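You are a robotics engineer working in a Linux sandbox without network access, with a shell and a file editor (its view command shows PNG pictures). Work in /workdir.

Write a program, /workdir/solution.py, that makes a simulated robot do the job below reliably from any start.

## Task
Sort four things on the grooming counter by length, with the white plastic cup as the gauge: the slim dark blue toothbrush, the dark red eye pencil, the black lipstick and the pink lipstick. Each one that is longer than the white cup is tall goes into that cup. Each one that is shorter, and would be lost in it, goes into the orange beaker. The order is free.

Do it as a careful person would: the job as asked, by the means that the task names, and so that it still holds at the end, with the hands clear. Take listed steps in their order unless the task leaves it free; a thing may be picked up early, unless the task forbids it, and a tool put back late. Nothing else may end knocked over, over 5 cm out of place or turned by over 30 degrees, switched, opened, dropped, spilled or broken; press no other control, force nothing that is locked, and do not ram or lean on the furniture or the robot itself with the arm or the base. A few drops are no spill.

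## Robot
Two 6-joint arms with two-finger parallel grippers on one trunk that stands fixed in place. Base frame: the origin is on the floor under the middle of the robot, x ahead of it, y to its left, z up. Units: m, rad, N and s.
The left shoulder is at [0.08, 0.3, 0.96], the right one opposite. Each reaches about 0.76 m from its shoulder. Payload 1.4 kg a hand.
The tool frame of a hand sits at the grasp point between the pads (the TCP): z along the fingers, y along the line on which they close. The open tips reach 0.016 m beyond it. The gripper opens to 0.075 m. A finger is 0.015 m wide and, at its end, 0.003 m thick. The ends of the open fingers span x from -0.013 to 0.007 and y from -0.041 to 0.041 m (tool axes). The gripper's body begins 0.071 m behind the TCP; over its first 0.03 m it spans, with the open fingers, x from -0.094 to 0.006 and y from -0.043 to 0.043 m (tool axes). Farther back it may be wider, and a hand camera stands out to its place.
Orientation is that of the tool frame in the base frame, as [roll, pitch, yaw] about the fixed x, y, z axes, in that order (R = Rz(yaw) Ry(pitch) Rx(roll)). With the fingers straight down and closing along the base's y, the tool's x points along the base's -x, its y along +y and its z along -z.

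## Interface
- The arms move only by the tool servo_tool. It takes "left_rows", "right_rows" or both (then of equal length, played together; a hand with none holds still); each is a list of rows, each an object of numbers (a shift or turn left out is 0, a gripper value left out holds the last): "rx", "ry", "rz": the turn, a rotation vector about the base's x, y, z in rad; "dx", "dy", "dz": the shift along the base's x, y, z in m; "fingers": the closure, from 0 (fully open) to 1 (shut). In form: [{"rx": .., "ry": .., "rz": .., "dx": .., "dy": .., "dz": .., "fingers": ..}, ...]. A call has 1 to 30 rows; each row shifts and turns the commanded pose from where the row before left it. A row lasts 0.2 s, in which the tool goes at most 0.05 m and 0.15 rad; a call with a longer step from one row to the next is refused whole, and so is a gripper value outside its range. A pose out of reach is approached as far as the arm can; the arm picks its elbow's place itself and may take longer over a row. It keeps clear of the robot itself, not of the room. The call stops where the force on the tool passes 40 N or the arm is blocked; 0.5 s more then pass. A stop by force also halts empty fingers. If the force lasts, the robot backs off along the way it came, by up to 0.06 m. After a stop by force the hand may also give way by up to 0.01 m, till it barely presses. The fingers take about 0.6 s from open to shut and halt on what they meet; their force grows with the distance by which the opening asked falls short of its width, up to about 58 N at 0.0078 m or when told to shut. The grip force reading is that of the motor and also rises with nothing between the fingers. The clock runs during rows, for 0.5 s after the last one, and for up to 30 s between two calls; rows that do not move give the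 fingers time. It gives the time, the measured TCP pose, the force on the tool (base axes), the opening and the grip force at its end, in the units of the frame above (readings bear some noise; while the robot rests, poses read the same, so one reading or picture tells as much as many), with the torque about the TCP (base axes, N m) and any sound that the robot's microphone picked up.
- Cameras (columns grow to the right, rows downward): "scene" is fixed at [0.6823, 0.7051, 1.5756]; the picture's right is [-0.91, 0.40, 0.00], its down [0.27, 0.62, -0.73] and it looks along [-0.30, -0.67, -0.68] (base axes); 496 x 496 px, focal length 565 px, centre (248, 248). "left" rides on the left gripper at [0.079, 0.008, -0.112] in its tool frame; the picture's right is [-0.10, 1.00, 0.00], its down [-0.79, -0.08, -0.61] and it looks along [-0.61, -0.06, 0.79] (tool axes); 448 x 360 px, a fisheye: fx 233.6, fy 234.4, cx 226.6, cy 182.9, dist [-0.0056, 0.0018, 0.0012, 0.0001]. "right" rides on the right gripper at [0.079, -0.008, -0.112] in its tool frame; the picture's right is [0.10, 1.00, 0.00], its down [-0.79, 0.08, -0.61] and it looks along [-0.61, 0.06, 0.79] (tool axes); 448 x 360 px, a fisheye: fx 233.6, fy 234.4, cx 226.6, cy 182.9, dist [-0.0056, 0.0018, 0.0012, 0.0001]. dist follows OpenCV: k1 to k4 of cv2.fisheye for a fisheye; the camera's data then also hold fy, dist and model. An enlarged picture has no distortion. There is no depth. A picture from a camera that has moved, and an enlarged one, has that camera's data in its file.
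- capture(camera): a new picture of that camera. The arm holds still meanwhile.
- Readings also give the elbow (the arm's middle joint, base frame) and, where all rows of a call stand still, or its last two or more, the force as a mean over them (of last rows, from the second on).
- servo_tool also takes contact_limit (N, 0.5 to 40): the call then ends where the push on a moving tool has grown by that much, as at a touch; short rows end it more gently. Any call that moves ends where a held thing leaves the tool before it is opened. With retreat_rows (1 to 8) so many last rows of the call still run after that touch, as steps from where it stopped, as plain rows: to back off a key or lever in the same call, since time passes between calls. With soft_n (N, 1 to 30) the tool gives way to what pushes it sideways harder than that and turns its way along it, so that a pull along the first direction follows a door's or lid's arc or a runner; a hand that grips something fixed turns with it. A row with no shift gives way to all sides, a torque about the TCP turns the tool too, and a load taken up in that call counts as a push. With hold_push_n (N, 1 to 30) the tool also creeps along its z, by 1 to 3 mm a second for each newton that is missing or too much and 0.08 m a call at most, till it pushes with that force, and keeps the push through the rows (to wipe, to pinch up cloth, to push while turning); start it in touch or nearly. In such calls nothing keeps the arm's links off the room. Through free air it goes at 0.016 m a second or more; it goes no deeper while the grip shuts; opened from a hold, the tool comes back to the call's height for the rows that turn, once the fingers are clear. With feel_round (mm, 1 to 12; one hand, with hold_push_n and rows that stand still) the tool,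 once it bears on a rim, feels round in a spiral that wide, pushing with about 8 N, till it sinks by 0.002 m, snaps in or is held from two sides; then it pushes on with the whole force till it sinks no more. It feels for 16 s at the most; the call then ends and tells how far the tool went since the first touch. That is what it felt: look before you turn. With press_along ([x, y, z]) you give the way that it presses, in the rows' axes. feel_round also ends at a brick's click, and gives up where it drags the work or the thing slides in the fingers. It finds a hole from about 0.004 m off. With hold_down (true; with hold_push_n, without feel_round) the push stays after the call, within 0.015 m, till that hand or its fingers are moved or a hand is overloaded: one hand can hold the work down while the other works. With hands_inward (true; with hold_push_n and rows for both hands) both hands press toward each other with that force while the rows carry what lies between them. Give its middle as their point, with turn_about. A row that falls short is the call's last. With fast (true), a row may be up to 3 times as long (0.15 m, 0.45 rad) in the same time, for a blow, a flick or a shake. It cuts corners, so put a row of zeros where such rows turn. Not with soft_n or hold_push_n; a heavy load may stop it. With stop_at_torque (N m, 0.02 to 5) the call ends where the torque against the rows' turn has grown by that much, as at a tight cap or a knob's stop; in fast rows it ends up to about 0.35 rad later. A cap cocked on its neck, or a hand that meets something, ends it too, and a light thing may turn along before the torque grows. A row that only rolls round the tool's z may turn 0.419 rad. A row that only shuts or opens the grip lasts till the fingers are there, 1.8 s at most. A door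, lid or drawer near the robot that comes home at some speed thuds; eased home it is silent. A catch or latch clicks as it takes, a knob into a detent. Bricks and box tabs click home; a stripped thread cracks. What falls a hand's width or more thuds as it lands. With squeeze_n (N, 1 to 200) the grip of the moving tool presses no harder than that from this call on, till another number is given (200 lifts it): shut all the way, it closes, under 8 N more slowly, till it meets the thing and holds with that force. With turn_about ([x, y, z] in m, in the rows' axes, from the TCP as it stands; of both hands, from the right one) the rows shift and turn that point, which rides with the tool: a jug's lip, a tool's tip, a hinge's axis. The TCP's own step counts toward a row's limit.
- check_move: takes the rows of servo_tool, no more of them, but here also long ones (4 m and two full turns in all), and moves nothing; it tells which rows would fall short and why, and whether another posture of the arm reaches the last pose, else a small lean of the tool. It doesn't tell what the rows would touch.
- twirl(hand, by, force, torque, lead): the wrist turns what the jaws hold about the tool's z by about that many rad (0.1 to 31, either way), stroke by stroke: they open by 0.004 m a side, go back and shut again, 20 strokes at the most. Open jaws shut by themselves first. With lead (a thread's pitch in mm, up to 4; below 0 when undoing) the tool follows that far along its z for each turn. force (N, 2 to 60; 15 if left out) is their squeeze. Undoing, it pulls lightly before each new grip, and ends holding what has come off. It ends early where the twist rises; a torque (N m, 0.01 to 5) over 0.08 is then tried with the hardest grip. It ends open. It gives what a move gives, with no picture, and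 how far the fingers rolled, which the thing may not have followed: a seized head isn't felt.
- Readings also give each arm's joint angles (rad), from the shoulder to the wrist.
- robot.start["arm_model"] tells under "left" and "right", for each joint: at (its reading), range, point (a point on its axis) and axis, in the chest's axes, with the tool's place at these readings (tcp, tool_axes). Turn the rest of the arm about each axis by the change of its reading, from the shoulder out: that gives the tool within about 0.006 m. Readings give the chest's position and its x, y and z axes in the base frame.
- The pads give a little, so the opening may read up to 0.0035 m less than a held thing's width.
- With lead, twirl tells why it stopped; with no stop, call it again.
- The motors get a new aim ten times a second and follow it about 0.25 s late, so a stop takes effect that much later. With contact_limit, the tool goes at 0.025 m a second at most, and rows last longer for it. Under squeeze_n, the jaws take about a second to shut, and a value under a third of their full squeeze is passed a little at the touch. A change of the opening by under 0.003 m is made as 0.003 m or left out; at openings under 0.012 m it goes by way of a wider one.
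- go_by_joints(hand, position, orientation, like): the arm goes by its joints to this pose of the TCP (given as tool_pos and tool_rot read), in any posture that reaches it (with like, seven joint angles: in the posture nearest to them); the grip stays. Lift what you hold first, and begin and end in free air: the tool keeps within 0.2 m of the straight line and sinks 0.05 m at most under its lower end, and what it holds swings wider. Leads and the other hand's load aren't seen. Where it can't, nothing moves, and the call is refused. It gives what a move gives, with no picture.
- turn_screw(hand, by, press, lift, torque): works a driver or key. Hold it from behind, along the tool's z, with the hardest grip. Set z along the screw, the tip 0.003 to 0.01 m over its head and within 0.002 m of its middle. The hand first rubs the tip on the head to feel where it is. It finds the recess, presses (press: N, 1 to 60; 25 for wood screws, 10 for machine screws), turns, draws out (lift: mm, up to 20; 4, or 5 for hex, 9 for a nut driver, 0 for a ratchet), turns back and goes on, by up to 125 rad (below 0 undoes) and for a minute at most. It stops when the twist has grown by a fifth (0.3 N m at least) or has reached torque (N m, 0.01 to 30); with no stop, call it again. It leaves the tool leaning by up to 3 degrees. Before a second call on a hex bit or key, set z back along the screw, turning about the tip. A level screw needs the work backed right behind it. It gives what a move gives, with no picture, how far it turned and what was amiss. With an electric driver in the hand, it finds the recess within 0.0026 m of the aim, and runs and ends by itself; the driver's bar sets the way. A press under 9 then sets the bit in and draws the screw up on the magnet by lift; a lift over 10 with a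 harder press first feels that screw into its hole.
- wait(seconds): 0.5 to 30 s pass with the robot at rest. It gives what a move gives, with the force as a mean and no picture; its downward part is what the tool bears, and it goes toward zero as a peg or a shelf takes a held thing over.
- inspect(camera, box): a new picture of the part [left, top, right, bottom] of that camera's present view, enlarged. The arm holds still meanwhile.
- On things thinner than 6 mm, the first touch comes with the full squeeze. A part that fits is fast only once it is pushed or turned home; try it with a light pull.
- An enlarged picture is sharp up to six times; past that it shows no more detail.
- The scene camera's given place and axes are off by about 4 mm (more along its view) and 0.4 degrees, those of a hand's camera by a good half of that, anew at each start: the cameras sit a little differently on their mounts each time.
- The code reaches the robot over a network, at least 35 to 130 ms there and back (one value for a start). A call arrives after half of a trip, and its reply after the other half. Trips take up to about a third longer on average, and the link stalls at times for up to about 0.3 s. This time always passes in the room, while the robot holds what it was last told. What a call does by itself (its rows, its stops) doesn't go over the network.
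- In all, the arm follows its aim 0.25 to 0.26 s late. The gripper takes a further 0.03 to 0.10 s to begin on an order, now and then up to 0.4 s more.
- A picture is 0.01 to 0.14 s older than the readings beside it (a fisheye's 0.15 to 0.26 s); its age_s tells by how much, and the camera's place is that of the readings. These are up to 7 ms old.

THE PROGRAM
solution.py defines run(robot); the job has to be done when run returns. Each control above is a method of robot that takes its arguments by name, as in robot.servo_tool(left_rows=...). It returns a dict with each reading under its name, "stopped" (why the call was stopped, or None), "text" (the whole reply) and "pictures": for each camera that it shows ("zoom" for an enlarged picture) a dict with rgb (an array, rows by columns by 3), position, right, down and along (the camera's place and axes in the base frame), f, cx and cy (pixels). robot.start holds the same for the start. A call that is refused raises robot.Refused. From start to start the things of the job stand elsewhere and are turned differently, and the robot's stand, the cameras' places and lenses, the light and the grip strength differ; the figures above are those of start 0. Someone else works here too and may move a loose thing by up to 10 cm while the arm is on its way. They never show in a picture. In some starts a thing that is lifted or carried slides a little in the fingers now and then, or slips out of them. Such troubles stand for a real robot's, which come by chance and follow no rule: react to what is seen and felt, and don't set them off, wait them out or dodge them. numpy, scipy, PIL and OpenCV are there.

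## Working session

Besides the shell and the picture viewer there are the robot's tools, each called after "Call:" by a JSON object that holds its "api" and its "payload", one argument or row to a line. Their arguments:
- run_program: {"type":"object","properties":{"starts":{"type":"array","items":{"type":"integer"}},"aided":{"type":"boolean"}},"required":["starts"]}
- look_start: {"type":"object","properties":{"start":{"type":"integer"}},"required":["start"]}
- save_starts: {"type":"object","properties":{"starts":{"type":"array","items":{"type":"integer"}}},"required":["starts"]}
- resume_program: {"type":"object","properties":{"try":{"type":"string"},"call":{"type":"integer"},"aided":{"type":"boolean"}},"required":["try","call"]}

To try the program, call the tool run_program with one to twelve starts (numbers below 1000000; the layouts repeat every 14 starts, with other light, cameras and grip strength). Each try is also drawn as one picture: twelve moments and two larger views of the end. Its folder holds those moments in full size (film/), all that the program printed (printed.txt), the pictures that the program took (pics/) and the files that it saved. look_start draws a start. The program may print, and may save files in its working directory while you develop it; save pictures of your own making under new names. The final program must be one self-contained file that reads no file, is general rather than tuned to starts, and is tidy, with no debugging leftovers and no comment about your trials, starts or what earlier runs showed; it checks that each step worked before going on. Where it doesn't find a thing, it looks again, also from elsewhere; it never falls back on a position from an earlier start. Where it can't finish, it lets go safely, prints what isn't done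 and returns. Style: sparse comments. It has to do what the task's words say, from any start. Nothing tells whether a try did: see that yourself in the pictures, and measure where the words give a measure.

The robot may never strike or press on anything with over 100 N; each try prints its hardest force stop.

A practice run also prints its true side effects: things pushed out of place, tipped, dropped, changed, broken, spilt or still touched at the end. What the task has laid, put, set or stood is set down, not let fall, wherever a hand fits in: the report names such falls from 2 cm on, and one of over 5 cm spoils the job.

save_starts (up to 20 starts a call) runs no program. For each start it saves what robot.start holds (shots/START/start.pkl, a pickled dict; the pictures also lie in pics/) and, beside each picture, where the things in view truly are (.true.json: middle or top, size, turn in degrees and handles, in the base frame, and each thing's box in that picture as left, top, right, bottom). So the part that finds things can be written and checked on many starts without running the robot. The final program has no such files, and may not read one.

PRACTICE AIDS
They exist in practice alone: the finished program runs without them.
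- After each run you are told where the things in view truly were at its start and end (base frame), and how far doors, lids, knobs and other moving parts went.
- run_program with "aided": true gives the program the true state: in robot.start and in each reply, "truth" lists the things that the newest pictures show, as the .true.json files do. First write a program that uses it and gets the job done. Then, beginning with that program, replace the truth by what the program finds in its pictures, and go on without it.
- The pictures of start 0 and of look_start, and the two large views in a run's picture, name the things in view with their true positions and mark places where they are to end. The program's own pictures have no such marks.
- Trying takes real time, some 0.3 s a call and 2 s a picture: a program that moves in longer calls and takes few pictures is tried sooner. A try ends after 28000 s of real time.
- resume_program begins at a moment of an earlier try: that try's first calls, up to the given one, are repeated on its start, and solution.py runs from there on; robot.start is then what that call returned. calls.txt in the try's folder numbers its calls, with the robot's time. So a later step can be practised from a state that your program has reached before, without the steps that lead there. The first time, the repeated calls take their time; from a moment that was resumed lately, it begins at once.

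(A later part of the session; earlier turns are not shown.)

Call:
{"api": "run_program", "payload": {
  "starts": [204,216,219,221,222,223,301,302,303,304,305,306]
}}

```text
start 204: the program ran to its end; ended at 380 s after 214 calls; force stops 0; side effects: none; picture: runs/018_start204/film.png
truly, at the start (base frame, m): eye pencil middle [0.511, -0.082, 0.854], turned 18.0 degrees; rinsing cup middle [0.604, 0.197, 0.898], turned -106.0 degrees; lipstick middle [0.564, -0.14, 0.882], turned 90.0 degrees; measuring beaker middle [0.618, 0.028, 0.89], turned 14.0 degrees; lipstick middle [0.494, 0.05, 0.882], turned 90.0 degrees; spare toothbrush middle [0.51, 0.336, 0.858], turned 122.0 degrees; lipstick cap middle [0.564, -0.14, 0.901], turned 90.0 degrees; lipstick cap middle [0.494, 0.05, 0.901], turned 90.0 degrees; rechargeable battery middle [0.714, 0.19, 0.875], turned 90.0 degrees; gel brush middle [0.735, -0.311, 0.856], turned -92.0 degrees; rechargeable battery middle [0.704, 0.14, 0.875], turned 90.0 degrees; brush soap bottle middle [0.78, 0.3, 0.906], turned -90.0 degrees; electric toothbrush power button middle [0.763, 0.41, 0.94], slid to -0.0 (shut 0.0, open 0.002); brush soap bottle pump middle [0.774, 0.3, 0.99], slid to -0.0 (shut 0.0, open 0.014); electric toothbrush middle [0.78, 0.41, 0.95], turned -90.0 degrees; bath thermometer middle [0.801, -0.329, 0.856], turned -88.0 degrees
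truly, at the end (base frame, m): eye pencil middle [0.619, 0.194, 0.91], turned -21.0 degrees; rinsing cup middle [0.604, 0.197, 0.898], turned -106.0 degrees; measuring beaker middle [0.617, 0.028, 0.89], turned 13.0 degrees; spare toothbrush middle [0.629, 0.207, 0.935], turned -171.0 degrees; lipstick cap middle [0.6, 0.033, 0.905], turned 96.0 degrees; lipstick cap middle [0.632, 0.023, 0.905], turned 97.0 degrees; rechargeable battery middle [0.704, 0.14, 0.875], turned 90.0 degrees; rechargeable battery middle [0.714, 0.19, 0.875], turned 90.0 degrees; brush soap bottle pump middle [0.774, 0.3, 0.99], slid to -0.0 (shut 0.0, open 0.014)
truly, parts that move: electric toothbrush power button slides from 0 (shut) to 2 (open) mm: -0 at the start, -0 to -0 on the way, -0 at the end; brush soap bottle pump slides from 0 (shut) to 14 (open) mm: -0 at the start, -0 to -0 on the way, -0 at the end; nail drawer slides from 0 (shut) to 400 (open) mm: 0 at the start, 0 to 0 on the way, 0 at the end; dental drawer slides from 0 (shut) to 400 (open) mm: 0 at the start, 0 to 0 on the way, 0 at the end; ultrasonic cleaner start button slides from 0 (shut) to 3 (open) mm: -0 at the start, -0 to -0 on the way, -0 at the end; toothbrush head turns from 0 (shut) to 360 (open) degrees: -0 at the start, -0 to -0 on the way, -0 at the end; water flosser power button slides from 0 (shut) to 3 (open) mm: -0 at the start, -0 to -0 on the way, -0 at the end; make-up drawer slides from 0 (shut) to 400 (open) mm: 0 at the start, 0 to 0 on the way, 0 at the end
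calls 214 clock 377.2 cpu 113

start 216: the program ran to its end; ended at 318 s after 176 calls; force stops 0; side effects: none; picture: runs/018_start216/film.png
truly, at the start (base frame, m): eye pencil middle [0.503, -0.1, 0.854], turned 85.0 degrees; rinsing cup middle [0.634, 0.131, 0.898], turned 173.0 degrees; lipstick middle [0.61, -0.152, 0.882], turned 90.0 degrees; measuring beaker middle [0.637, -0.047, 0.89], turned -76.0 degrees; lipstick middle [0.54, 0.038, 0.882], turned 90.0 degrees; spare toothbrush middle [0.518, 0.33, 0.858], turned 106.0 degrees; lipstick cap middle [0.61, -0.152, 0.901], turned 90.0 degrees; lipstick cap middle [0.54, 0.038, 0.901], turned 90.0 degrees; gel brush middle [0.735, -0.361, 0.856], turned -92.0 degrees; electric toothbrush power button middle [0.763, 0.36, 0.94], slid to -0.0 (shut 0.0, open 0.002); rechargeable battery middle [0.76, 0.178, 0.875], turned 90.0 degrees; brush soap bottle middle [0.78, 0.25, 0.906], turned -90.0 degrees; electric toothbrush middle [0.78, 0.36, 0.95], turned -90.0 degrees; rechargeable battery middle [0.75, 0.128, 0.875], turned 90.0 degrees; brush soap bottle pump middle [0.774, 0.25, 0.99], slid to -0.0 (shut 0.0, open 0.014); make-up drawer middle [0.681, 0.517, 0.707], slid to 0.0 (shut 0.0, open 0.4)
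truly, at the end (base frame, m): eye pencil middle [0.645, 0.129, 0.907], turned 32.0 degrees; rinsing cup middle [0.634, 0.131, 0.898], turned 173.0 degrees; measuring beaker middle [0.637, -0.047, 0.89], turned -76.0 degrees; spare toothbrush middle [0.626, 0.108, 0.935], turned 129.0 degrees; lipstick cap middle [0.618, -0.042, 0.905], turned 95.0 degrees; lipstick cap middle [0.652, -0.055, 0.905], turned 88.0 degrees; brush soap bottle pump middle [0.774, 0.25, 0.99], slid to -0.0 (shut 0.0, open 0.014); toothbrush head middle [0.772, 0.36, 1.047], turned to -0.0 degrees (shut 0.0, open 360.0)
truly, parts that move: electric toothbrush power button slides from 0 (shut) to 2 (open) mm: -0 at the start, -0 to -0 on the way, -0 at the end; brush soap bottle pump slides from 0 (shut) to 14 (open) mm: -0 at the start, -0 to -0 on the way, -0 at the end; make-up drawer slides from 0 (shut) to 400 (open) mm: 0 at the start, 0 to 0 on the way, 0 at the end; toothbrush head turns from 0 (shut) to 360 (open) degrees: -0 at the start, -0 to -0 on the way, -0 at the end; dental drawer slides from 0 (shut) to 400 (open) mm: 0 at the start, 0 to 0 on the way, 0 at the end; UV sanitiser start button slides from 0 (shut) to 3 (open) mm: -0 at the start, -0 to -0 on the way, -0 at the end; spares drawer slides from 0 (shut) to 400 (open) mm: 0 at the start, 0 to 0 on the way, 0 at the end; water flosser power button slides from 0 (shut) to 3 (open) mm: -0 at the start, -0 to -0 on the way, -0 at the end
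calls 176 clock 314.0 cpu 89

start 219: the program ran to its end; ended at 348 s after 189 calls; force stops 0; side effects: none; picture: runs/018_start219/film.png
truly, at the start (base frame, m): eye pencil middle [0.468, -0.178, 0.854], turned 90.0 degrees; rinsing cup middle [0.621, 0.074, 0.898], turned -81.0 degrees; lipstick middle [0.558, -0.24, 0.882], turned 90.0 degrees; measuring beaker middle [0.565, -0.155, 0.89], turned 112.0 degrees; lipstick middle [0.488, -0.05, 0.882], turned 90.0 degrees; spare toothbrush middle [0.508, 0.174, 0.858], turned 127.0 degrees; lipstick cap middle [0.558, -0.24, 0.901], turned 90.0 degrees; lipstick cap middle [0.488, -0.05, 0.901], turned 90.0 degrees; mouth guard middle [0.748, -0.21, 0.86], turned 90.0 degrees; electric toothbrush power button middle [0.763, 0.31, 0.94], slid to -0.0 (shut 0.0, open 0.002); rechargeable battery middle [0.708, 0.09, 0.875], turned 90.0 degrees; make-up drawer middle [0.681, 0.467, 0.707], slid to 0.0 (shut 0.0, open 0.4); jewellery tray middle [0.748, -0.15, 0.858], turned -90.0 degrees; electric toothbrush middle [0.78, 0.31, 0.95], turned -90.0 degrees; dental drawer middle [0.681, -0.108, 0.707], slid to 0.0 (shut 0.0, open 0.4); brush soap bottle middle [0.78, 0.2, 0.906], turned -90.0 degrees
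truly, at the end (base frame, m): eye pencil middle [0.636, 0.065, 0.911], turned -39.0 degrees; rinsing cup middle [0.621, 0.074, 0.898], turned -81.0 degrees; measuring beaker middle [0.565, -0.155, 0.89], turned 112.0 degrees; spare toothbrush middle [0.594, 0.065, 0.934], turned -112.0 degrees; lipstick cap middle [0.548, -0.165, 0.905], turned 87.0 degrees; lipstick cap middle [0.578, -0.149, 0.905], turned 81.0 degrees; brush soap bottle pump middle [0.774, 0.2, 0.99], slid to -0.0 (shut 0.0, open 0.014); rechargeable battery middle [0.708, 0.09, 0.875], turned 90.0 degrees
truly, parts that move: electric toothbrush power button slides from 0 (shut) to 2 (open) mm: -0 at the start, -0 to -0 on the way, -0 at the end; make-up drawer slides from 0 (shut) to 400 (open) mm: 0 at the start, 0 to 0 on the way, 0 at the end; dental drawer slides from 0 (shut) to 400 (open) mm: 0 at the start, 0 to 0 on the way, 0 at the end; toothbrush head turns from 0 (shut) to 360 (open) degrees: -0 at the start, -0 to -0 on the way, -0 at the end; brush soap bottle pump slides from 0 (shut) to 14 (open) mm: -0 at the start, -0 to -0 on the way, -0 at the end; bath thermometer power button slides from 0 (shut) to 2 (open) mm: -0 at the start, -0 to -0 on the way, -0 at the end; spares drawer slides from 0 (shut) to 400 (open) mm: 0 at the start, 0 to 0 on the way, 0 at the end; water flosser power button slides from 0 (shut) to 3 (open) mm: -0 at the start, -0 to -0 on the way, -0 at the end
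calls 189 clock 343.9 cpu 89

start 221: the program ran to its end; ended at 312 s after 181 calls; force stops 0; side effects: none; picture: runs/018_start221/film.png
truly, at the start (base frame, m): eye pencil middle [0.528, -0.149, 0.854], turned 141.0 degrees; rinsing cup middle [0.6, 0.039, 0.898], turned 92.0 degrees; lipstick middle [0.564, -0.24, 0.882], turned 90.0 degrees; measuring beaker middle [0.639, -0.156, 0.89], turned 88.0 degrees; lipstick middle [0.494, -0.05, 0.882], turned 90.0 degrees; spare toothbrush middle [0.516, 0.282, 0.858], turned 79.0 degrees; lipstick cap middle [0.564, -0.24, 0.901], turned 90.0 degrees; lipstick cap middle [0.494, -0.05, 0.901], turned 90.0 degrees; gel brush middle [0.735, -0.411, 0.856], turned -92.0 degrees; mouth guard middle [0.754, -0.21, 0.86], turned 90.0 degrees; electric toothbrush power button middle [0.763, 0.31, 0.94], slid to -0.0 (shut 0.0, open 0.002); make-up drawer middle [0.681, 0.467, 0.707], slid to 0.0 (shut 0.0, open 0.4); rechargeable battery middle [0.714, 0.09, 0.875], turned 90.0 degrees; electric toothbrush middle [0.78, 0.31, 0.95], turned -90.0 degrees; dental drawer middle [0.681, -0.108, 0.707], slid to 0.0 (shut 0.0, open 0.4); jewellery tray middle [0.754, -0.15, 0.858], turned -90.0 degrees
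truly, at the end (base frame, m): eye pencil middle [0.611, 0.048, 0.908], turned 87.0 degrees; rinsing cup middle [0.6, 0.039, 0.898], turned 92.0 degrees; measuring beaker middle [0.637, -0.156, 0.89], turned 89.0 degrees; lipstick middle [0.649, -0.154, 0.886], turned 95.0 degrees; spare toothbrush middle [0.621, 0.028, 0.935], turned -137.0 degrees; lipstick cap middle [0.622, -0.165, 0.905], turned 90.0 degrees; lipstick cap middle [0.649, -0.154, 0.905], turned 95.0 degrees; toothbrush head middle [0.772, 0.31, 1.047], turned to -0.0 degrees (shut 0.0, open 360.0); brush soap bottle pump middle [0.774, 0.2, 0.99], slid to -0.0 (shut 0.0, open 0.014)
truly, parts that move: electric toothbrush power button slides from 0 (shut) to 2 (open) mm: -0 at the start, -0 to -0 on the way, -0 at the end; make-up drawer slides from 0 (shut) to 400 (open) mm: 0 at the start, 0 to 0 on the way, 0 at the end; dental drawer slides from 0 (shut) to 400 (open) mm: 0 at the start, 0 to 0 on the way, 0 at the end; toothbrush head turns from 0 (shut) to 360 (open) degrees: -0 at the start, -0 to -0 on the way, -0 at the end; brush soap bottle pump slides from 0 (shut) to 14 (open) mm: -0 at the start, -0 to -0 on the way, -0 at the end; bath thermometer power button slides from 0 (shut) to 2 (open) mm: -0 at the start, -0 to -0 on the way, -0 at the end
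calls 181 clock 308.7 cpu 91

start 222: the program ran to its end; ended at 441 s after 230 calls; force stops 0; side effects: none; picture: runs/018_start222/film.png
truly, at the start (base frame, m): eye pencil middle [0.471, -0.128, 0.854], turned 90.0 degrees; rinsing cup middle [0.606, 0.128, 0.898], turned 72.0 degrees; lipstick middle [0.561, -0.19, 0.882], turned 90.0 degrees; measuring beaker middle [0.547, -0.089, 0.89], turned -94.0 degrees; lipstick middle [0.491, 0.0, 0.882], turned 90.0 degrees; spare toothbrush middle [0.514, 0.237, 0.858], turned 66.0 degrees; lipstick cap middle [0.561, -0.19, 0.901], turned 90.0 degrees; lipstick cap middle [0.491, 0.0, 0.901], turned 90.0 degrees; rechargeable battery middle [0.711, 0.14, 0.875], turned 90.0 degrees; rechargeable battery middle [0.701, 0.09, 0.875], turned 90.0 degrees; mouth guard middle [0.751, -0.16, 0.86], turned 90.0 degrees; brush soap bottle middle [0.78, 0.25, 0.906], turned -90.0 degrees; electric toothbrush middle [0.78, 0.36, 0.95], turned -90.0 degrees; brush soap bottle pump middle [0.774, 0.25, 0.99], slid to -0.0 (shut 0.0, open 0.014); make-up drawer middle [0.681, 0.517, 0.707], slid to 0.0 (shut 0.0, open 0.4); bath thermometer middle [0.801, -0.379, 0.856], turned -88.0 degrees
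truly, at the end (base frame, m): eye pencil middle [0.614, 0.118, 0.908], turned -6.0 degrees; rinsing cup middle [0.606, 0.128, 0.898], turned 73.0 degrees; measuring beaker middle [0.547, -0.089, 0.89], turned -94.0 degrees; lipstick middle [0.561, -0.084, 0.886], turned 86.0 degrees; spare toothbrush middle [0.63, 0.128, 0.936], turned -104.0 degrees; lipstick cap middle [0.528, -0.094, 0.905], turned 78.0 degrees; lipstick cap middle [0.561, -0.084, 0.905], turned 86.0 degrees; rechargeable battery middle [0.711, 0.14, 0.875], turned 90.0 degrees; brush soap bottle pump middle [0.774, 0.25, 0.99], slid to -0.0 (shut 0.0, open 0.014); rechargeable battery middle [0.701, 0.09, 0.875], turned 90.0 degrees
truly, parts that move: brush soap bottle pump slides from 0 (shut) to 14 (open) mm: -0 at the start, -0 to -0 on the way, -0 at the end; make-up drawer slides from 0 (shut) to 400 (open) mm: 0 at the start, 0 to 0 on the way, 0 at the end; dental drawer slides from 0 (shut) to 400 (open) mm: 0 at the start, 0 to 0 on the way, 0 at the end; toothbrush head turns from 0 (shut) to 360 (open) degrees: -0 at the start, -0 to -0 on the way, -0 at the end; electric toothbrush power button slides from 0 (shut) to 2 (open) mm: -0 at the start, -0 to -0 on the way, -0 at the end; bath thermometer power button slides from 0 (shut) to 2 (open) mm: -0 at the start, -0 to -0 on the way, -0 at the end; spares drawer slides from 0 (shut) to 400 (open) mm: 0 at the start, 0 to 0 on the way, 0 at the end
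calls 230 clock 438.2 cpu 123

start 223: the program ran to its end; ended at 261 s after 152 calls; force stops 0; side effects: none; picture: runs/018_start223/film.png
truly, at the start (base frame, m): eye pencil middle [0.5, -0.122, 0.854], turned 82.0 degrees; rinsing cup middle [0.606, 0.123, 0.898], turned 65.0 degrees; lipstick middle [0.564, -0.19, 0.882], turned 90.0 degrees; measuring beaker middle [0.621, -0.047, 0.89], turned 67.0 degrees; lipstick middle [0.494, 0.0, 0.882], turned 90.0 degrees; spare toothbrush middle [0.543, 0.29, 0.858], turned 38.0 degrees; lipstick cap middle [0.564, -0.19, 0.901], turned 90.0 degrees; lipstick cap middle [0.494, 0.0, 0.901], turned 90.0 degrees; gel brush middle [0.735, -0.361, 0.856], turned -92.0 degrees; rechargeable battery middle [0.714, 0.14, 0.875], turned 90.0 degrees; rechargeable battery middle [0.704, 0.09, 0.875], turned 90.0 degrees; electric toothbrush power button middle [0.763, 0.36, 0.94], slid to -0.0 (shut 0.0, open 0.002); mouth guard middle [0.754, -0.16, 0.86], turned 90.0 degrees; brush soap bottle middle [0.78, 0.25, 0.906], turned -90.0 degrees; electric toothbrush middle [0.78, 0.36, 0.95], turned -90.0 degrees; brush soap bottle pump middle [0.774, 0.25, 0.99], slid to -0.0 (shut 0.0, open 0.014)
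truly, at the end (base frame, m): eye pencil middle [0.611, 0.11, 0.908], turned -20.0 degrees; rinsing cup middle [0.606, 0.123, 0.898], turned 65.0 degrees; measuring beaker middle [0.621, -0.05, 0.89], turned 63.0 degrees; spare toothbrush middle [0.593, 0.102, 0.935], turned -165.0 degrees; lipstick cap middle [0.604, -0.053, 0.905], turned 103.0 degrees; lipstick cap middle [0.636, -0.045, 0.905], turned 86.0 degrees; brush soap bottle pump middle [0.774, 0.25, 0.99], slid to -0.0 (shut 0.0, open 0.014); rechargeable battery middle [0.714, 0.14, 0.875], turned 90.0 degrees
truly, parts that move: electric toothbrush power button slides from 0 (shut) to 2 (open) mm: -0 at the start, -0 to -0 on the way, -0 at the end; brush soap bottle pump slides from 0 (shut) to 14 (open) mm: -0 at the start, -0 to -0 on the way, -0 at the end; toothbrush head turns from 0 (shut) to 360 (open) degrees: -0 at the start, -0 to -0 on the way, -0 at the end; dental drawer slides from 0 (shut) to 400 (open) mm: 0 at the start, 0 to 0 on the way, 0 at the end; bath thermometer power button slides from 0 (shut) to 2 (open) mm: -0 at the start, -0 to -0 on the way, -0 at the end; make-up drawer slides from 0 (shut) to 400 (open) mm: 0 at the start, 0 to 0 on the way, 0 at the end
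calls 152 clock 257.4 cpu 74

start 301: the program ran to its end; ended at 265 s after 159 calls; force stops 0; side effects: none; picture: runs/018_start301/film.png
truly, at the start (base frame, m): eye pencil middle [0.467, -0.078, 0.854], turned 90.0 degrees; rinsing cup middle [0.619, 0.141, 0.898], turned -87.0 degrees; lipstick middle [0.557, -0.14, 0.882], turned 90.0 degrees; measuring beaker middle [0.569, -0.053, 0.89], turned -143.0 degrees; lipstick middle [0.487, 0.05, 0.882], turned 90.0 degrees; spare toothbrush middle [0.479, 0.334, 0.858], turned 8.0 degrees; lipstick cap middle [0.557, -0.14, 0.901], turned 90.0 degrees; lipstick cap middle [0.487, 0.05, 0.901], turned 90.0 degrees; rechargeable battery middle [0.707, 0.19, 0.875], turned 90.0 degrees; rechargeable battery middle [0.697, 0.14, 0.875], turned 90.0 degrees; brush soap bottle middle [0.78, 0.3, 0.906], turned -90.0 degrees; brush soap bottle pump middle [0.774, 0.3, 0.99], slid to -0.0 (shut 0.0, open 0.014); mouth guard middle [0.747, -0.11, 0.86], turned 90.0 degrees; electric toothbrush middle [0.78, 0.41, 0.95], turned -90.0 degrees; make-up drawer middle [0.681, 0.567, 0.707], slid to 0.0 (shut 0.0, open 0.4); jewellery tray middle [0.747, -0.05, 0.858], turned -90.0 degrees
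truly, at the end (base frame, m): eye pencil middle [0.63, 0.137, 0.907], turned 24.0 degrees; rinsing cup middle [0.619, 0.141, 0.898], turned -87.0 degrees; lipstick middle [0.561, -0.045, 0.886], turned 59.0 degrees; measuring beaker middle [0.569, -0.053, 0.89], turned -143.0 degrees; spare toothbrush middle [0.642, 0.152, 0.935], turned -2.0 degrees; lipstick cap middle [0.561, -0.045, 0.905], turned 59.0 degrees; lipstick cap middle [0.581, -0.063, 0.905], turned 84.0 degrees; rechargeable battery middle [0.707, 0.19, 0.875], turned 90.0 degrees; rechargeable battery middle [0.697, 0.14, 0.875], turned 90.0 degrees; brush soap bottle pump middle [0.774, 0.3, 0.99], slid to -0.0 (shut 0.0, open 0.014)
truly, parts that move: brush soap bottle pump slides from 0 (shut) to 14 (open) mm: -0 at the start, -0 to -0 on the way, -0 at the end; make-up drawer slides from 0 (shut) to 400 (open) mm: 0 at the start, 0 to 0 on the way, 0 at the end; nail drawer slides from 0 (shut) to 400 (open) mm: 0 at the start, 0 to 0 on the way, 0 at the end; dental drawer slides from 0 (shut) to 400 (open) mm: 0 at the start, 0 to 0 on the way, 0 at the end; toothbrush head turns from 0 (shut) to 360 (open) degrees: -0 at the start, -0 to -0 on the way, -0 at the end; electric toothbrush power button slides from 0 (shut) to 2 (open) mm: -0 at the start, -0 to -0 on the way, -0 at the end
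calls 159 clock 261.8 cpu 81

start 302: the program ran to its end; ended at 304 s after 170 calls; force stops 0; side effects: none; picture: runs/018_start302/film.png
truly, at the start (base frame, m): eye pencil middle [0.511, -0.082, 0.854], turned 18.0 degrees; rinsing cup middle [0.604, 0.197, 0.898], turned -106.0 degrees; lipstick middle [0.564, -0.14, 0.882], turned 90.0 degrees; measuring beaker middle [0.618, 0.028, 0.89], turned 14.0 degrees; lipstick middle [0.494, 0.05, 0.882], turned 90.0 degrees; spare toothbrush middle [0.51, 0.336, 0.858], turned 122.0 degrees; lipstick cap middle [0.564, -0.14, 0.901], turned 90.0 degrees; lipstick cap middle [0.494, 0.05, 0.901], turned 90.0 degrees; rechargeable battery middle [0.714, 0.19, 0.875], turned 90.0 degrees; gel brush middle [0.735, -0.311, 0.856], turned -92.0 degrees; rechargeable battery middle [0.704, 0.14, 0.875], turned 90.0 degrees; brush soap bottle middle [0.78, 0.3, 0.906], turned -90.0 degrees; electric toothbrush power button middle [0.763, 0.41, 0.94], slid to -0.0 (shut 0.0, open 0.002); brush soap bottle pump middle [0.774, 0.3, 0.99], slid to -0.0 (shut 0.0, open 0.014); electric toothbrush middle [0.78, 0.41, 0.95], turned -90.0 degrees; bath thermometer middle [0.801, -0.329, 0.856], turned -88.0 degrees
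truly, at the end (base frame, m): eye pencil middle [0.607, 0.206, 0.907], turned 42.0 degrees; rinsing cup middle [0.604, 0.197, 0.898], turned -106.0 degrees; measuring beaker middle [0.617, 0.028, 0.89], turned 13.0 degrees; spare toothbrush middle [0.597, 0.171, 0.934], turned -91.0 degrees; lipstick cap middle [0.601, 0.033, 0.905], turned 94.0 degrees; lipstick cap middle [0.632, 0.022, 0.905], turned 117.0 degrees; rechargeable battery middle [0.714, 0.19, 0.875], turned 90.0 degrees; rechargeable battery middle [0.704, 0.14, 0.875], turned 90.0 degrees; brush soap bottle pump middle [0.774, 0.3, 0.99], slid to -0.0 (shut 0.0, open 0.014)
truly, parts that move: electric toothbrush power button slides from 0 (shut) to 2 (open) mm: -0 at the start, -0 to -0 on the way, -0 at the end; brush soap bottle pump slides from 0 (shut) to 14 (open) mm: -0 at the start, -0 to -0 on the way, -0 at the end; nail drawer slides from 0 (shut) to 400 (open) mm: 0 at the start, 0 to 0 on the way, 0 at the end; dental drawer slides from 0 (shut) to 400 (open) mm: 0 at the start, 0 to 0 on the way, 0 at the end; spares drawer slides from 0 (shut) to 400 (open) mm: 0 at the start, 0 to 0 on the way, 0 at the end; toothbrush head turns from 0 (shut) to 360 (open) degrees: -0 at the start, -0 to -0 on the way, -0 at the end; water flosser power button slides from 0 (shut) to 3 (open) mm: -0 at the start, -0 to -0 on the way, -0 at the end; make-up drawer slides from 0 (shut) to 400 (open) mm: 0 at the start, 0 to 0 on the way, 0 at the end
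calls 170 clock 300.4 cpu 84

start 303: the program ran to its end; ended at 247 s after 145 calls; force stops 0; side effects: none; picture: runs/018_start303/film.png
truly, at the start (base frame, m): eye pencil middle [0.468, -0.178, 0.854], turned 90.0 degrees; rinsing cup middle [0.621, 0.074, 0.898], turned -81.0 degrees; lipstick middle [0.558, -0.24, 0.882], turned 90.0 degrees; measuring beaker middle [0.565, -0.155, 0.89], turned 112.0 degrees; lipstick middle [0.488, -0.05, 0.882], turned 90.0 degrees; spare toothbrush middle [0.508, 0.174, 0.858], turned 127.0 degrees; lipstick cap middle [0.558, -0.24, 0.901], turned 90.0 degrees; lipstick cap middle [0.488, -0.05, 0.901], turned 90.0 degrees; mouth guard middle [0.748, -0.21, 0.86], turned 90.0 degrees; electric toothbrush power button middle [0.763, 0.31, 0.94], slid to -0.0 (shut 0.0, open 0.002); rechargeable battery middle [0.708, 0.09, 0.875], turned 90.0 degrees; make-up drawer middle [0.681, 0.467, 0.707], slid to 0.0 (shut 0.0, open 0.4); jewellery tray middle [0.748, -0.15, 0.858], turned -90.0 degrees; electric toothbrush middle [0.78, 0.31, 0.95], turned -90.0 degrees; dental drawer middle [0.681, -0.108, 0.707], slid to 0.0 (shut 0.0, open 0.4); brush soap bottle middle [0.78, 0.2, 0.906], turned -90.0 degrees
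truly, at the end (base frame, m): eye pencil middle [0.638, 0.082, 0.908], turned 68.0 degrees; rinsing cup middle [0.624, 0.078, 0.898], turned -81.0 degrees; measuring beaker middle [0.561, -0.157, 0.89], turned 112.0 degrees; spare toothbrush middle [0.624, 0.054, 0.935], turned -162.0 degrees; lipstick cap middle [0.543, -0.159, 0.905], turned 61.0 degrees; lipstick cap middle [0.574, -0.153, 0.905], turned 62.0 degrees; brush soap bottle pump middle [0.774, 0.2, 0.99], slid to -0.0 (shut 0.0, open 0.014); rechargeable battery middle [0.708, 0.09, 0.875], turned 90.0 degrees
truly, parts that move: electric toothbrush power button slides from 0 (shut) to 2 (open) mm: -0 at the start, -0 to -0 on the way, -0 at the end; make-up drawer slides from 0 (shut) to 400 (open) mm: 0 at the start, 0 to 0 on the way, 0 at the end; dental drawer slides from 0 (shut) to 400 (open) mm: 0 at the start, 0 to 0 on the way, 0 at the end; toothbrush head turns from 0 (shut) to 360 (open) degrees: -0 at the start, -0 to -0 on the way, -0 at the end; brush soap bottle pump slides from 0 (shut) to 14 (open) mm: -0 at the start, -0 to -0 on the way, -0 at the end; bath thermometer power button slides from 0 (shut) to 2 (open) mm: -0 at the start, -0 to -0 on the way, -0 at the end; water flosser power button slides from 0 (shut) to 3 (open) mm: -0 at the start, -0 to -0 on the way, -0 at the end
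calls 145 clock 243.4 cpu 72

start 304: the program ran to its end; ended at 325 s after 182 calls; force stops 0; side effects: none; picture: runs/018_start304/film.png
truly, at the start (base frame, m): eye pencil middle [0.5, -0.11, 0.854], turned 150.0 degrees; rinsing cup middle [0.667, 0.131, 0.898], turned 48.0 degrees; lipstick middle [0.61, -0.155, 0.882], turned 90.0 degrees; measuring beaker middle [0.63, -0.043, 0.89], turned -27.0 degrees; lipstick middle [0.54, 0.035, 0.882], turned 90.0 degrees; spare toothbrush middle [0.516, 0.269, 0.858], turned 100.0 degrees; lipstick cap middle [0.61, -0.155, 0.901], turned 90.0 degrees; lipstick cap middle [0.54, 0.035, 0.901], turned 90.0 degrees; gel brush middle [0.735, -0.361, 0.856], turned -92.0 degrees; electric toothbrush power button middle [0.763, 0.36, 0.94], slid to -0.0 (shut 0.0, open 0.002); rechargeable battery middle [0.76, 0.175, 0.875], turned 90.0 degrees; brush soap bottle middle [0.78, 0.25, 0.906], turned -90.0 degrees; electric toothbrush middle [0.78, 0.36, 0.95], turned -90.0 degrees; rechargeable battery middle [0.75, 0.125, 0.875], turned 90.0 degrees; brush soap bottle pump middle [0.774, 0.25, 0.99], slid to -0.0 (shut 0.0, open 0.014); make-up drawer middle [0.681, 0.517, 0.707], slid to 0.0 (shut 0.0, open 0.4)
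truly, at the end (base frame, m): eye pencil middle [0.65, 0.117, 0.913], turned -145.0 degrees; rinsing cup middle [0.667, 0.131, 0.898], turned 48.0 degrees; lipstick middle [0.621, -0.044, 0.886], turned 90.0 degrees; measuring beaker middle [0.629, -0.041, 0.89], turned -27.0 degrees; lipstick middle [0.645, -0.049, 0.886], turned 100.0 degrees; spare toothbrush middle [0.645, 0.144, 0.934], turned -41.0 degrees; lipstick cap middle [0.621, -0.044, 0.905], turned 90.0 degrees; lipstick cap middle [0.645, -0.049, 0.905], turned 100.0 degrees; brush soap bottle pump middle [0.774, 0.25, 0.99], slid to -0.0 (shut 0.0, open 0.014)
truly, parts that move: electric toothbrush power button slides from 0 (shut) to 2 (open) mm: -0 at the start, -0 to -0 on the way, -0 at the end; brush soap bottle pump slides from 0 (shut) to 14 (open) mm: -0 at the start, -0 to -0 on the way, -0 at the end; make-up drawer slides from 0 (shut) to 400 (open) mm: 0 at the start, 0 to 0 on the way, 0 at the end; toothbrush head turns from 0 (shut) to 360 (open) degrees: -0 at the start, -0 to -0 on the way, -0 at the end; dental drawer slides from 0 (shut) to 400 (open) mm: 0 at the start, 0 to 0 on the way, 0 at the end
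calls 182 clock 321.2 cpu 91

start 305: the program ran to its end; ended at 311 s after 176 calls; force stops 0; side effects: none; picture: runs/018_start305/film.png
truly, at the start (base frame, m): eye pencil middle [0.528, -0.149, 0.854], turned 141.0 degrees; rinsing cup middle [0.6, 0.039, 0.898], turned 92.0 degrees; lipstick middle [0.564, -0.24, 0.882], turned 90.0 degrees; measuring beaker middle [0.639, -0.156, 0.89], turned 88.0 degrees; lipstick middle [0.494, -0.05, 0.882], turned 90.0 degrees; spare toothbrush middle [0.516, 0.282, 0.858], turned 79.0 degrees; lipstick cap middle [0.564, -0.24, 0.901], turned 90.0 degrees; lipstick cap middle [0.494, -0.05, 0.901], turned 90.0 degrees; gel brush middle [0.735, -0.411, 0.856], turned -92.0 degrees; electric toothbrush power button middle [0.763, 0.31, 0.94], slid to -0.0 (shut 0.0, open 0.002); mouth guard middle [0.754, -0.21, 0.86], turned 90.0 degrees; make-up drawer middle [0.681, 0.467, 0.707], slid to 0.0 (shut 0.0, open 0.4); rechargeable battery middle [0.714, 0.09, 0.875], turned 90.0 degrees; electric toothbrush middle [0.78, 0.31, 0.95], turned -90.0 degrees; dental drawer middle [0.681, -0.108, 0.707], slid to 0.0 (shut 0.0, open 0.4); jewellery tray middle [0.754, -0.15, 0.858], turned -90.0 degrees
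truly, at the end (base frame, m): eye pencil middle [0.598, 0.047, 0.907], turned 96.0 degrees; rinsing cup middle [0.6, 0.039, 0.898], turned 92.0 degrees; measuring beaker middle [0.638, -0.156, 0.89], turned 88.0 degrees; spare toothbrush middle [0.604, 0.063, 0.936], turned -19.0 degrees; lipstick cap middle [0.625, -0.161, 0.905], turned 124.0 degrees; lipstick cap middle [0.652, -0.153, 0.905], turned 85.0 degrees; toothbrush head middle [0.772, 0.31, 1.047], turned to -0.0 degrees (shut 0.0, open 360.0); brush soap bottle pump middle [0.774, 0.2, 0.99], slid to -0.0 (shut 0.0, open 0.014)
truly, parts that move: electric toothbrush power button slides from 0 (shut) to 2 (open) mm: -0 at the start, -0 to -0 on the way, -0 at the end; make-up drawer slides from 0 (shut) to 400 (open) mm: 0 at the start, 0 to 0 on the way, 0 at the end; dental drawer slides from 0 (shut) to 400 (open) mm: 0 at the start, 0 to 0 on the way, 0 at the end; toothbrush head turns from 0 (shut) to 360 (open) degrees: -0 at the start, -0 to -0 on the way, -0 at the end; brush soap bottle pump slides from 0 (shut) to 14 (open) mm: -0 at the start, -0 to -0 on the way, -0 at the end; bath thermometer power button slides from 0 (shut) to 2 (open) mm: -0 at the start, -0 to -0 on the way, -0 at the end; spares drawer slides from 0 (shut) to 400 (open) mm: 0 at the start, 0 to 0 on the way, 0 at the end
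calls 176 clock 307.4 cpu 84

start 306: the program ran to its end; ended at 427 s after 219 calls; force stops 0; side effects: none; picture: runs/018_start306/film.png
truly, at the start (base frame, m): eye pencil middle [0.471, -0.128, 0.854], turned 90.0 degrees; rinsing cup middle [0.606, 0.128, 0.898], turned 72.0 degrees; lipstick middle [0.561, -0.19, 0.882], turned 90.0 degrees; measuring beaker middle [0.547, -0.089, 0.89], turned -94.0 degrees; lipstick middle [0.491, 0.0, 0.882], turned 90.0 degrees; spare toothbrush middle [0.514, 0.237, 0.858], turned 66.0 degrees; lipstick cap middle [0.561, -0.19, 0.901], turned 90.0 degrees; lipstick cap middle [0.491, 0.0, 0.901], turned 90.0 degrees; rechargeable battery middle [0.711, 0.14, 0.875], turned 90.0 degrees; rechargeable battery middle [0.701, 0.09, 0.875], turned 90.0 degrees; electric toothbrush power button middle [0.763, 0.36, 0.94], slid to -0.0 (shut 0.0, open 0.002); mouth guard middle [0.751, -0.16, 0.86], turned 90.0 degrees; brush soap bottle middle [0.78, 0.25, 0.906], turned -90.0 degrees; electric toothbrush middle [0.78, 0.36, 0.95], turned -90.0 degrees; brush soap bottle pump middle [0.774, 0.25, 0.99], slid to -0.0 (shut 0.0, open 0.014); make-up drawer middle [0.681, 0.517, 0.707], slid to 0.0 (shut 0.0, open 0.4)
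truly, at the end (base frame, m): eye pencil middle [0.61, 0.135, 0.907], turned 73.0 degrees; rinsing cup middle [0.606, 0.128, 0.898], turned 73.0 degrees; lipstick middle [0.525, -0.096, 0.886], turned 103.0 degrees; measuring beaker middle [0.546, -0.091, 0.89], turned -96.0 degrees; spare toothbrush middle [0.604, 0.154, 0.936], turned -71.0 degrees; lipstick cap middle [0.525, -0.096, 0.905], turned 103.0 degrees; lipstick cap middle [0.559, -0.087, 0.905], turned 90.0 degrees; rechargeable battery middle [0.711, 0.14, 0.875], turned 90.0 degrees; rechargeable battery middle [0.701, 0.09, 0.875], turned 90.0 degrees
truly, parts that move: electric toothbrush power button slides from 0 (shut) to 2 (open) mm: -0 at the start, -0 to -0 on the way, -0 at the end; brush soap bottle pump slides from 0 (shut) to 14 (open) mm: -0 at the start, -0 to -0 on the way, -0 at the end; make-up drawer slides from 0 (shut) to 400 (open) mm: 0 at the start, 0 to 0 on the way, 0 at the end; dental drawer slides from 0 (shut) to 400 (open) mm: 0 at the start, 0 to 0 on the way, 0 at the end; toothbrush head turns from 0 (shut) to 360 (open) degrees: -0 at the start, -0 to -0 on the way, -0 at the end; bath thermometer power button slides from 0 (shut) to 2 (open) mm: -0 at the start, -0 to -0 on the way, -0 at the end
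calls 219 clock 423.8 cpu 116
```

```bash
cd /workdir; python dev/ev.py runs/018_* | sed -E 's/\{[0-9]+:[a-z]+\? 0\.[0-9]+\} ?//g; s/\{[0-9]+:[a-z]+<[a-z]+> 0\.[3-9][0-9]\} ?//g'; cat runs/018_*/printed.txt | grep -v "^calls" | head
```

```text
018_start204 
   pin lD 1.2 w=18.4 44/56 (c1.0 d2 o30) 
   bla lD 2.8 w=20.0 54/62 (c1.8 d8 o30) 
   eye rD 6.3 {15:eye! 0.00} <PICK False@81> {16:eye 0.74} 
   eye rR 4.2 w=6.9 122/41 {20:eye 0.73} 
   eye lD 4.7 w=6.2 104/99 (c2.0 d5 o17) 
   too lRs 1.3 w=9.0 -69/89 {30:too 0.68} 
   too lD 3.2 w=9.7 82/117 (c2.3 d2 o50) 
018_start216 
   pin lD 1.4 w=18.9 51/64 (c1.2 d4 o30) 
   bla lD 4.0 w=18.9 66/66 (c1.7 d7 o30) 
   eye rD 4.4 w=6.9 111/102 (c2.4 d5 o17) 
   too lRs 2.2 w=8.8 -74/88 {23:too 0.75} 
   too lD 3.6 w=9.7 68/128 (c2.3 d2 o50) 
018_start219 
   pin rD 1.2 w=18.6 42/57 (c0.9 d2 o30) 
   bla rD 3.5 w=18.9 48/66 (c1.5 d7 o30) 
   eye rD 5.2 w=7.0 <stopped in row 20 (right hand): the held thing left the tool; the comm@86> <INSERT False@86> {16:eye 0.69} 
   eye lD 3.4 w=7.0 <stopped in row 19 (left hand): the held thing left the tool; the comma thud@108> <INSERT False@108> {19:eye 0.73} 
   eye lD 2.2 w=7.0 75/110 (c1.4 d2 o20) 
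   too lD 4.2 w=9.1 64/131 (c2.7 d2 o50) {32:too<whi> 0.27}
018_start221 
   pin rD 1.4 w=20.3 51/55 (c1.4 d2 o30) 
   bla rD 2.9 w=20.3 38/58 (c2.9 d9 o30) 
   eye rD 2.4 {15:eye 0.74} <PICK None@82> 
   eye rD 3.3 w=7.0 76/108 (c1.6 d2 o23) 
   too lRs 1.8 w=9.0 -76/100 {25:too 0.67} 
   too lD 3.1 w=9.2 93/112 (c2.3 d2 o20) 
018_start222 <LOOK_FROM_ELSEWH@12> <LOOK_FROM_ELSEWH@19> <LOOK_FROM_ELSEWH@24> <LOOK_FROM_ELSEWH@31> 
   pin rD 0.9 {7:too 0.48} w=19.2 35/58 (c0.8 d2 o30) 
   bla rD 2.3 w=18.6 43/59 (c1.8 d5 o30) 
   eye rR 6.1 w=6.9 127/34 {21:eye 0.76} 
   eye lD 2.1 w=6.9 73/113 (c1.4 d2 o23) 
   too lR 1.6 <PICK None@166> 
   too lRs 1.6 {30:too 0.63} w=9.0 -74/91 {33:too 0.66} 
   too lD 4.3 w=9.0 75/110 (c3.2 d2 o20) 
018_start223 
   pin rD 1.2 w=18.5 49/56 (c1.4 d2 o30) 
   bla rD 2.3 w=20.7 48/56 (c2.9 d9 o30) 
   eye lD 3.5 w=7.0 60/104 (c1.7 d2 o32) 
   too lD 4.8 w=9.2 63/123 61/122 (c3.0 d2 o20) 
018_start301 
   pin lD 1.0 w=18.6 40/59 (c0.7 d2 o30) 
   bla rD 2.4 w=20.2 28/60 (c1.7 d4 o33) 
   eye lD 4.1 w=7.0 63/113 64/113 (c1.4 d2 o26) 
   too lD 3.8 {22:too 0.68} <PICK None@122> 
   too lD 3.3 w=9.3 100/117 (c2.7 d2 o50) {28:too<whi> 0.23} 
018_start302 
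   pin lD 1.0 w=20.8 42/57 (c0.9 d2 o30) 
   bla lD 2.7 w=18.5 56/63 (c1.7 d8 o33) 
   eye rD 6.3 w=7.0 116/107 (c2.4 d7 o47) 
   too lRs 1.3 w=8.8 -74/96 {23:too 0.74} 
   too lD 3.7 w=9.1 81/125 (c2.4 d2 o50) 
018_start303 
   pin rD 1.1 w=20.1 45/55 (c1.1 d2 o30) 
   bla rD 1.9 w=20.1 36/60 (c1.5 d2 o30) {13:bla<ora> 0.15} 
   eye rD 7.0 w=6.9 103/106 (c1.8 d2 o26) 
   too lD 3.7 w=9.0 68/129 (c2.2 d2 o50) {26:whi 0.48} {26:bla<ora> 0.23} 
018_start304 
   pin lD 1.2 w=19.5 49/61 (c1.5 d4 o30) 
   bla rD 2.6 w=20.8 51/59 (c3.0 d9 o30) 
   eye rD 4.3 {15:eye 0.83} <PICK None@82> 
   eye rD 6.9 w=7.0 64/108 (c3.6 d2 o38) 
   too lRs 1.7 w=9.0 -70/101 {25:too 0.68} 
   too lD 5.4 w=9.3 80/120 (c3.1 d2 o50) {32:too<whi> 0.28}
018_start305 
   pin rD 1.2 w=19.3 48/58 (c1.1 d2 o30) 
   bla rD 2.3 w=19.5 40/60 (c1.9 d4 o30) 
   eye rD 2.3 w=7.4 67/109 (c1.7 d2 o20) 
   too lRs 4.2 w=9.4 -62/116 {23:too 0.71} 
   too rD 4.7 w=9.1 65/116 (c3.4 d2 o29) {30:too<whi> 0.29} 
018_start306 <LOOK_FROM_ELSEWH@12> <LOOK_FROM_ELSEWH@19> <LOOK_FROM_ELSEWH@24> <LOOK_FROM_ELSEWH@31> 
   pin rD 0.9 {6:too 0.60} w=18.7 36/59 (c0.7 d2 o30) 
   bla rD 3.7 w=20.5 52/59 (c3.5 d15 o30) {17:bla<ora> 0.22} 
   eye rR 5.5 w=7.0 134/39 {21:eye 0.79} 
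   eye lD 2.8 w=7.0 91/104 <stopped in row 8 (left hand): the held thing left the tool; the comman@145> <LOWER False@145> <INSERT False@145> 
   too lRs 1.9 w=9.7 -73/95 {30:too 0.66} 
   too lD 3.1 w=9.0 84/124 (c2.8 d2 o50) {37:bla<ora> 0.21} 
```

```bash
cd /workdir && ls && ls runs | tail -20 && wc -l src/*.py && cat build.sh
```

```text
__pycache__
build.sh
dev
pics
runs
shots
solution.py
src
src_v1
src_v2
src_v3
src_v4
src_v5
src_v6
start0
017_start213
017_start214
017_start215
017_start216
017_start217
017_start218
017_start219
017_start220
018_start204
018_start216
018_start219
018_start221
018_start222
018_start223
018_start301
018_start302
018_start303
018_start304
018_start305
018_start306
  271 src/p1.py
  350 src/p2.py
  324 src/p3.py
  306 src/p4.py
  289 src/p5.py
 1540 total
cd /workdir; if [ "$1" = final ]; then cat src/p[1-9].py > solution.py; else cat src/p[1-9].py dev/hook.py > solution.py; fi; python3 -m py_compile solution.py
```

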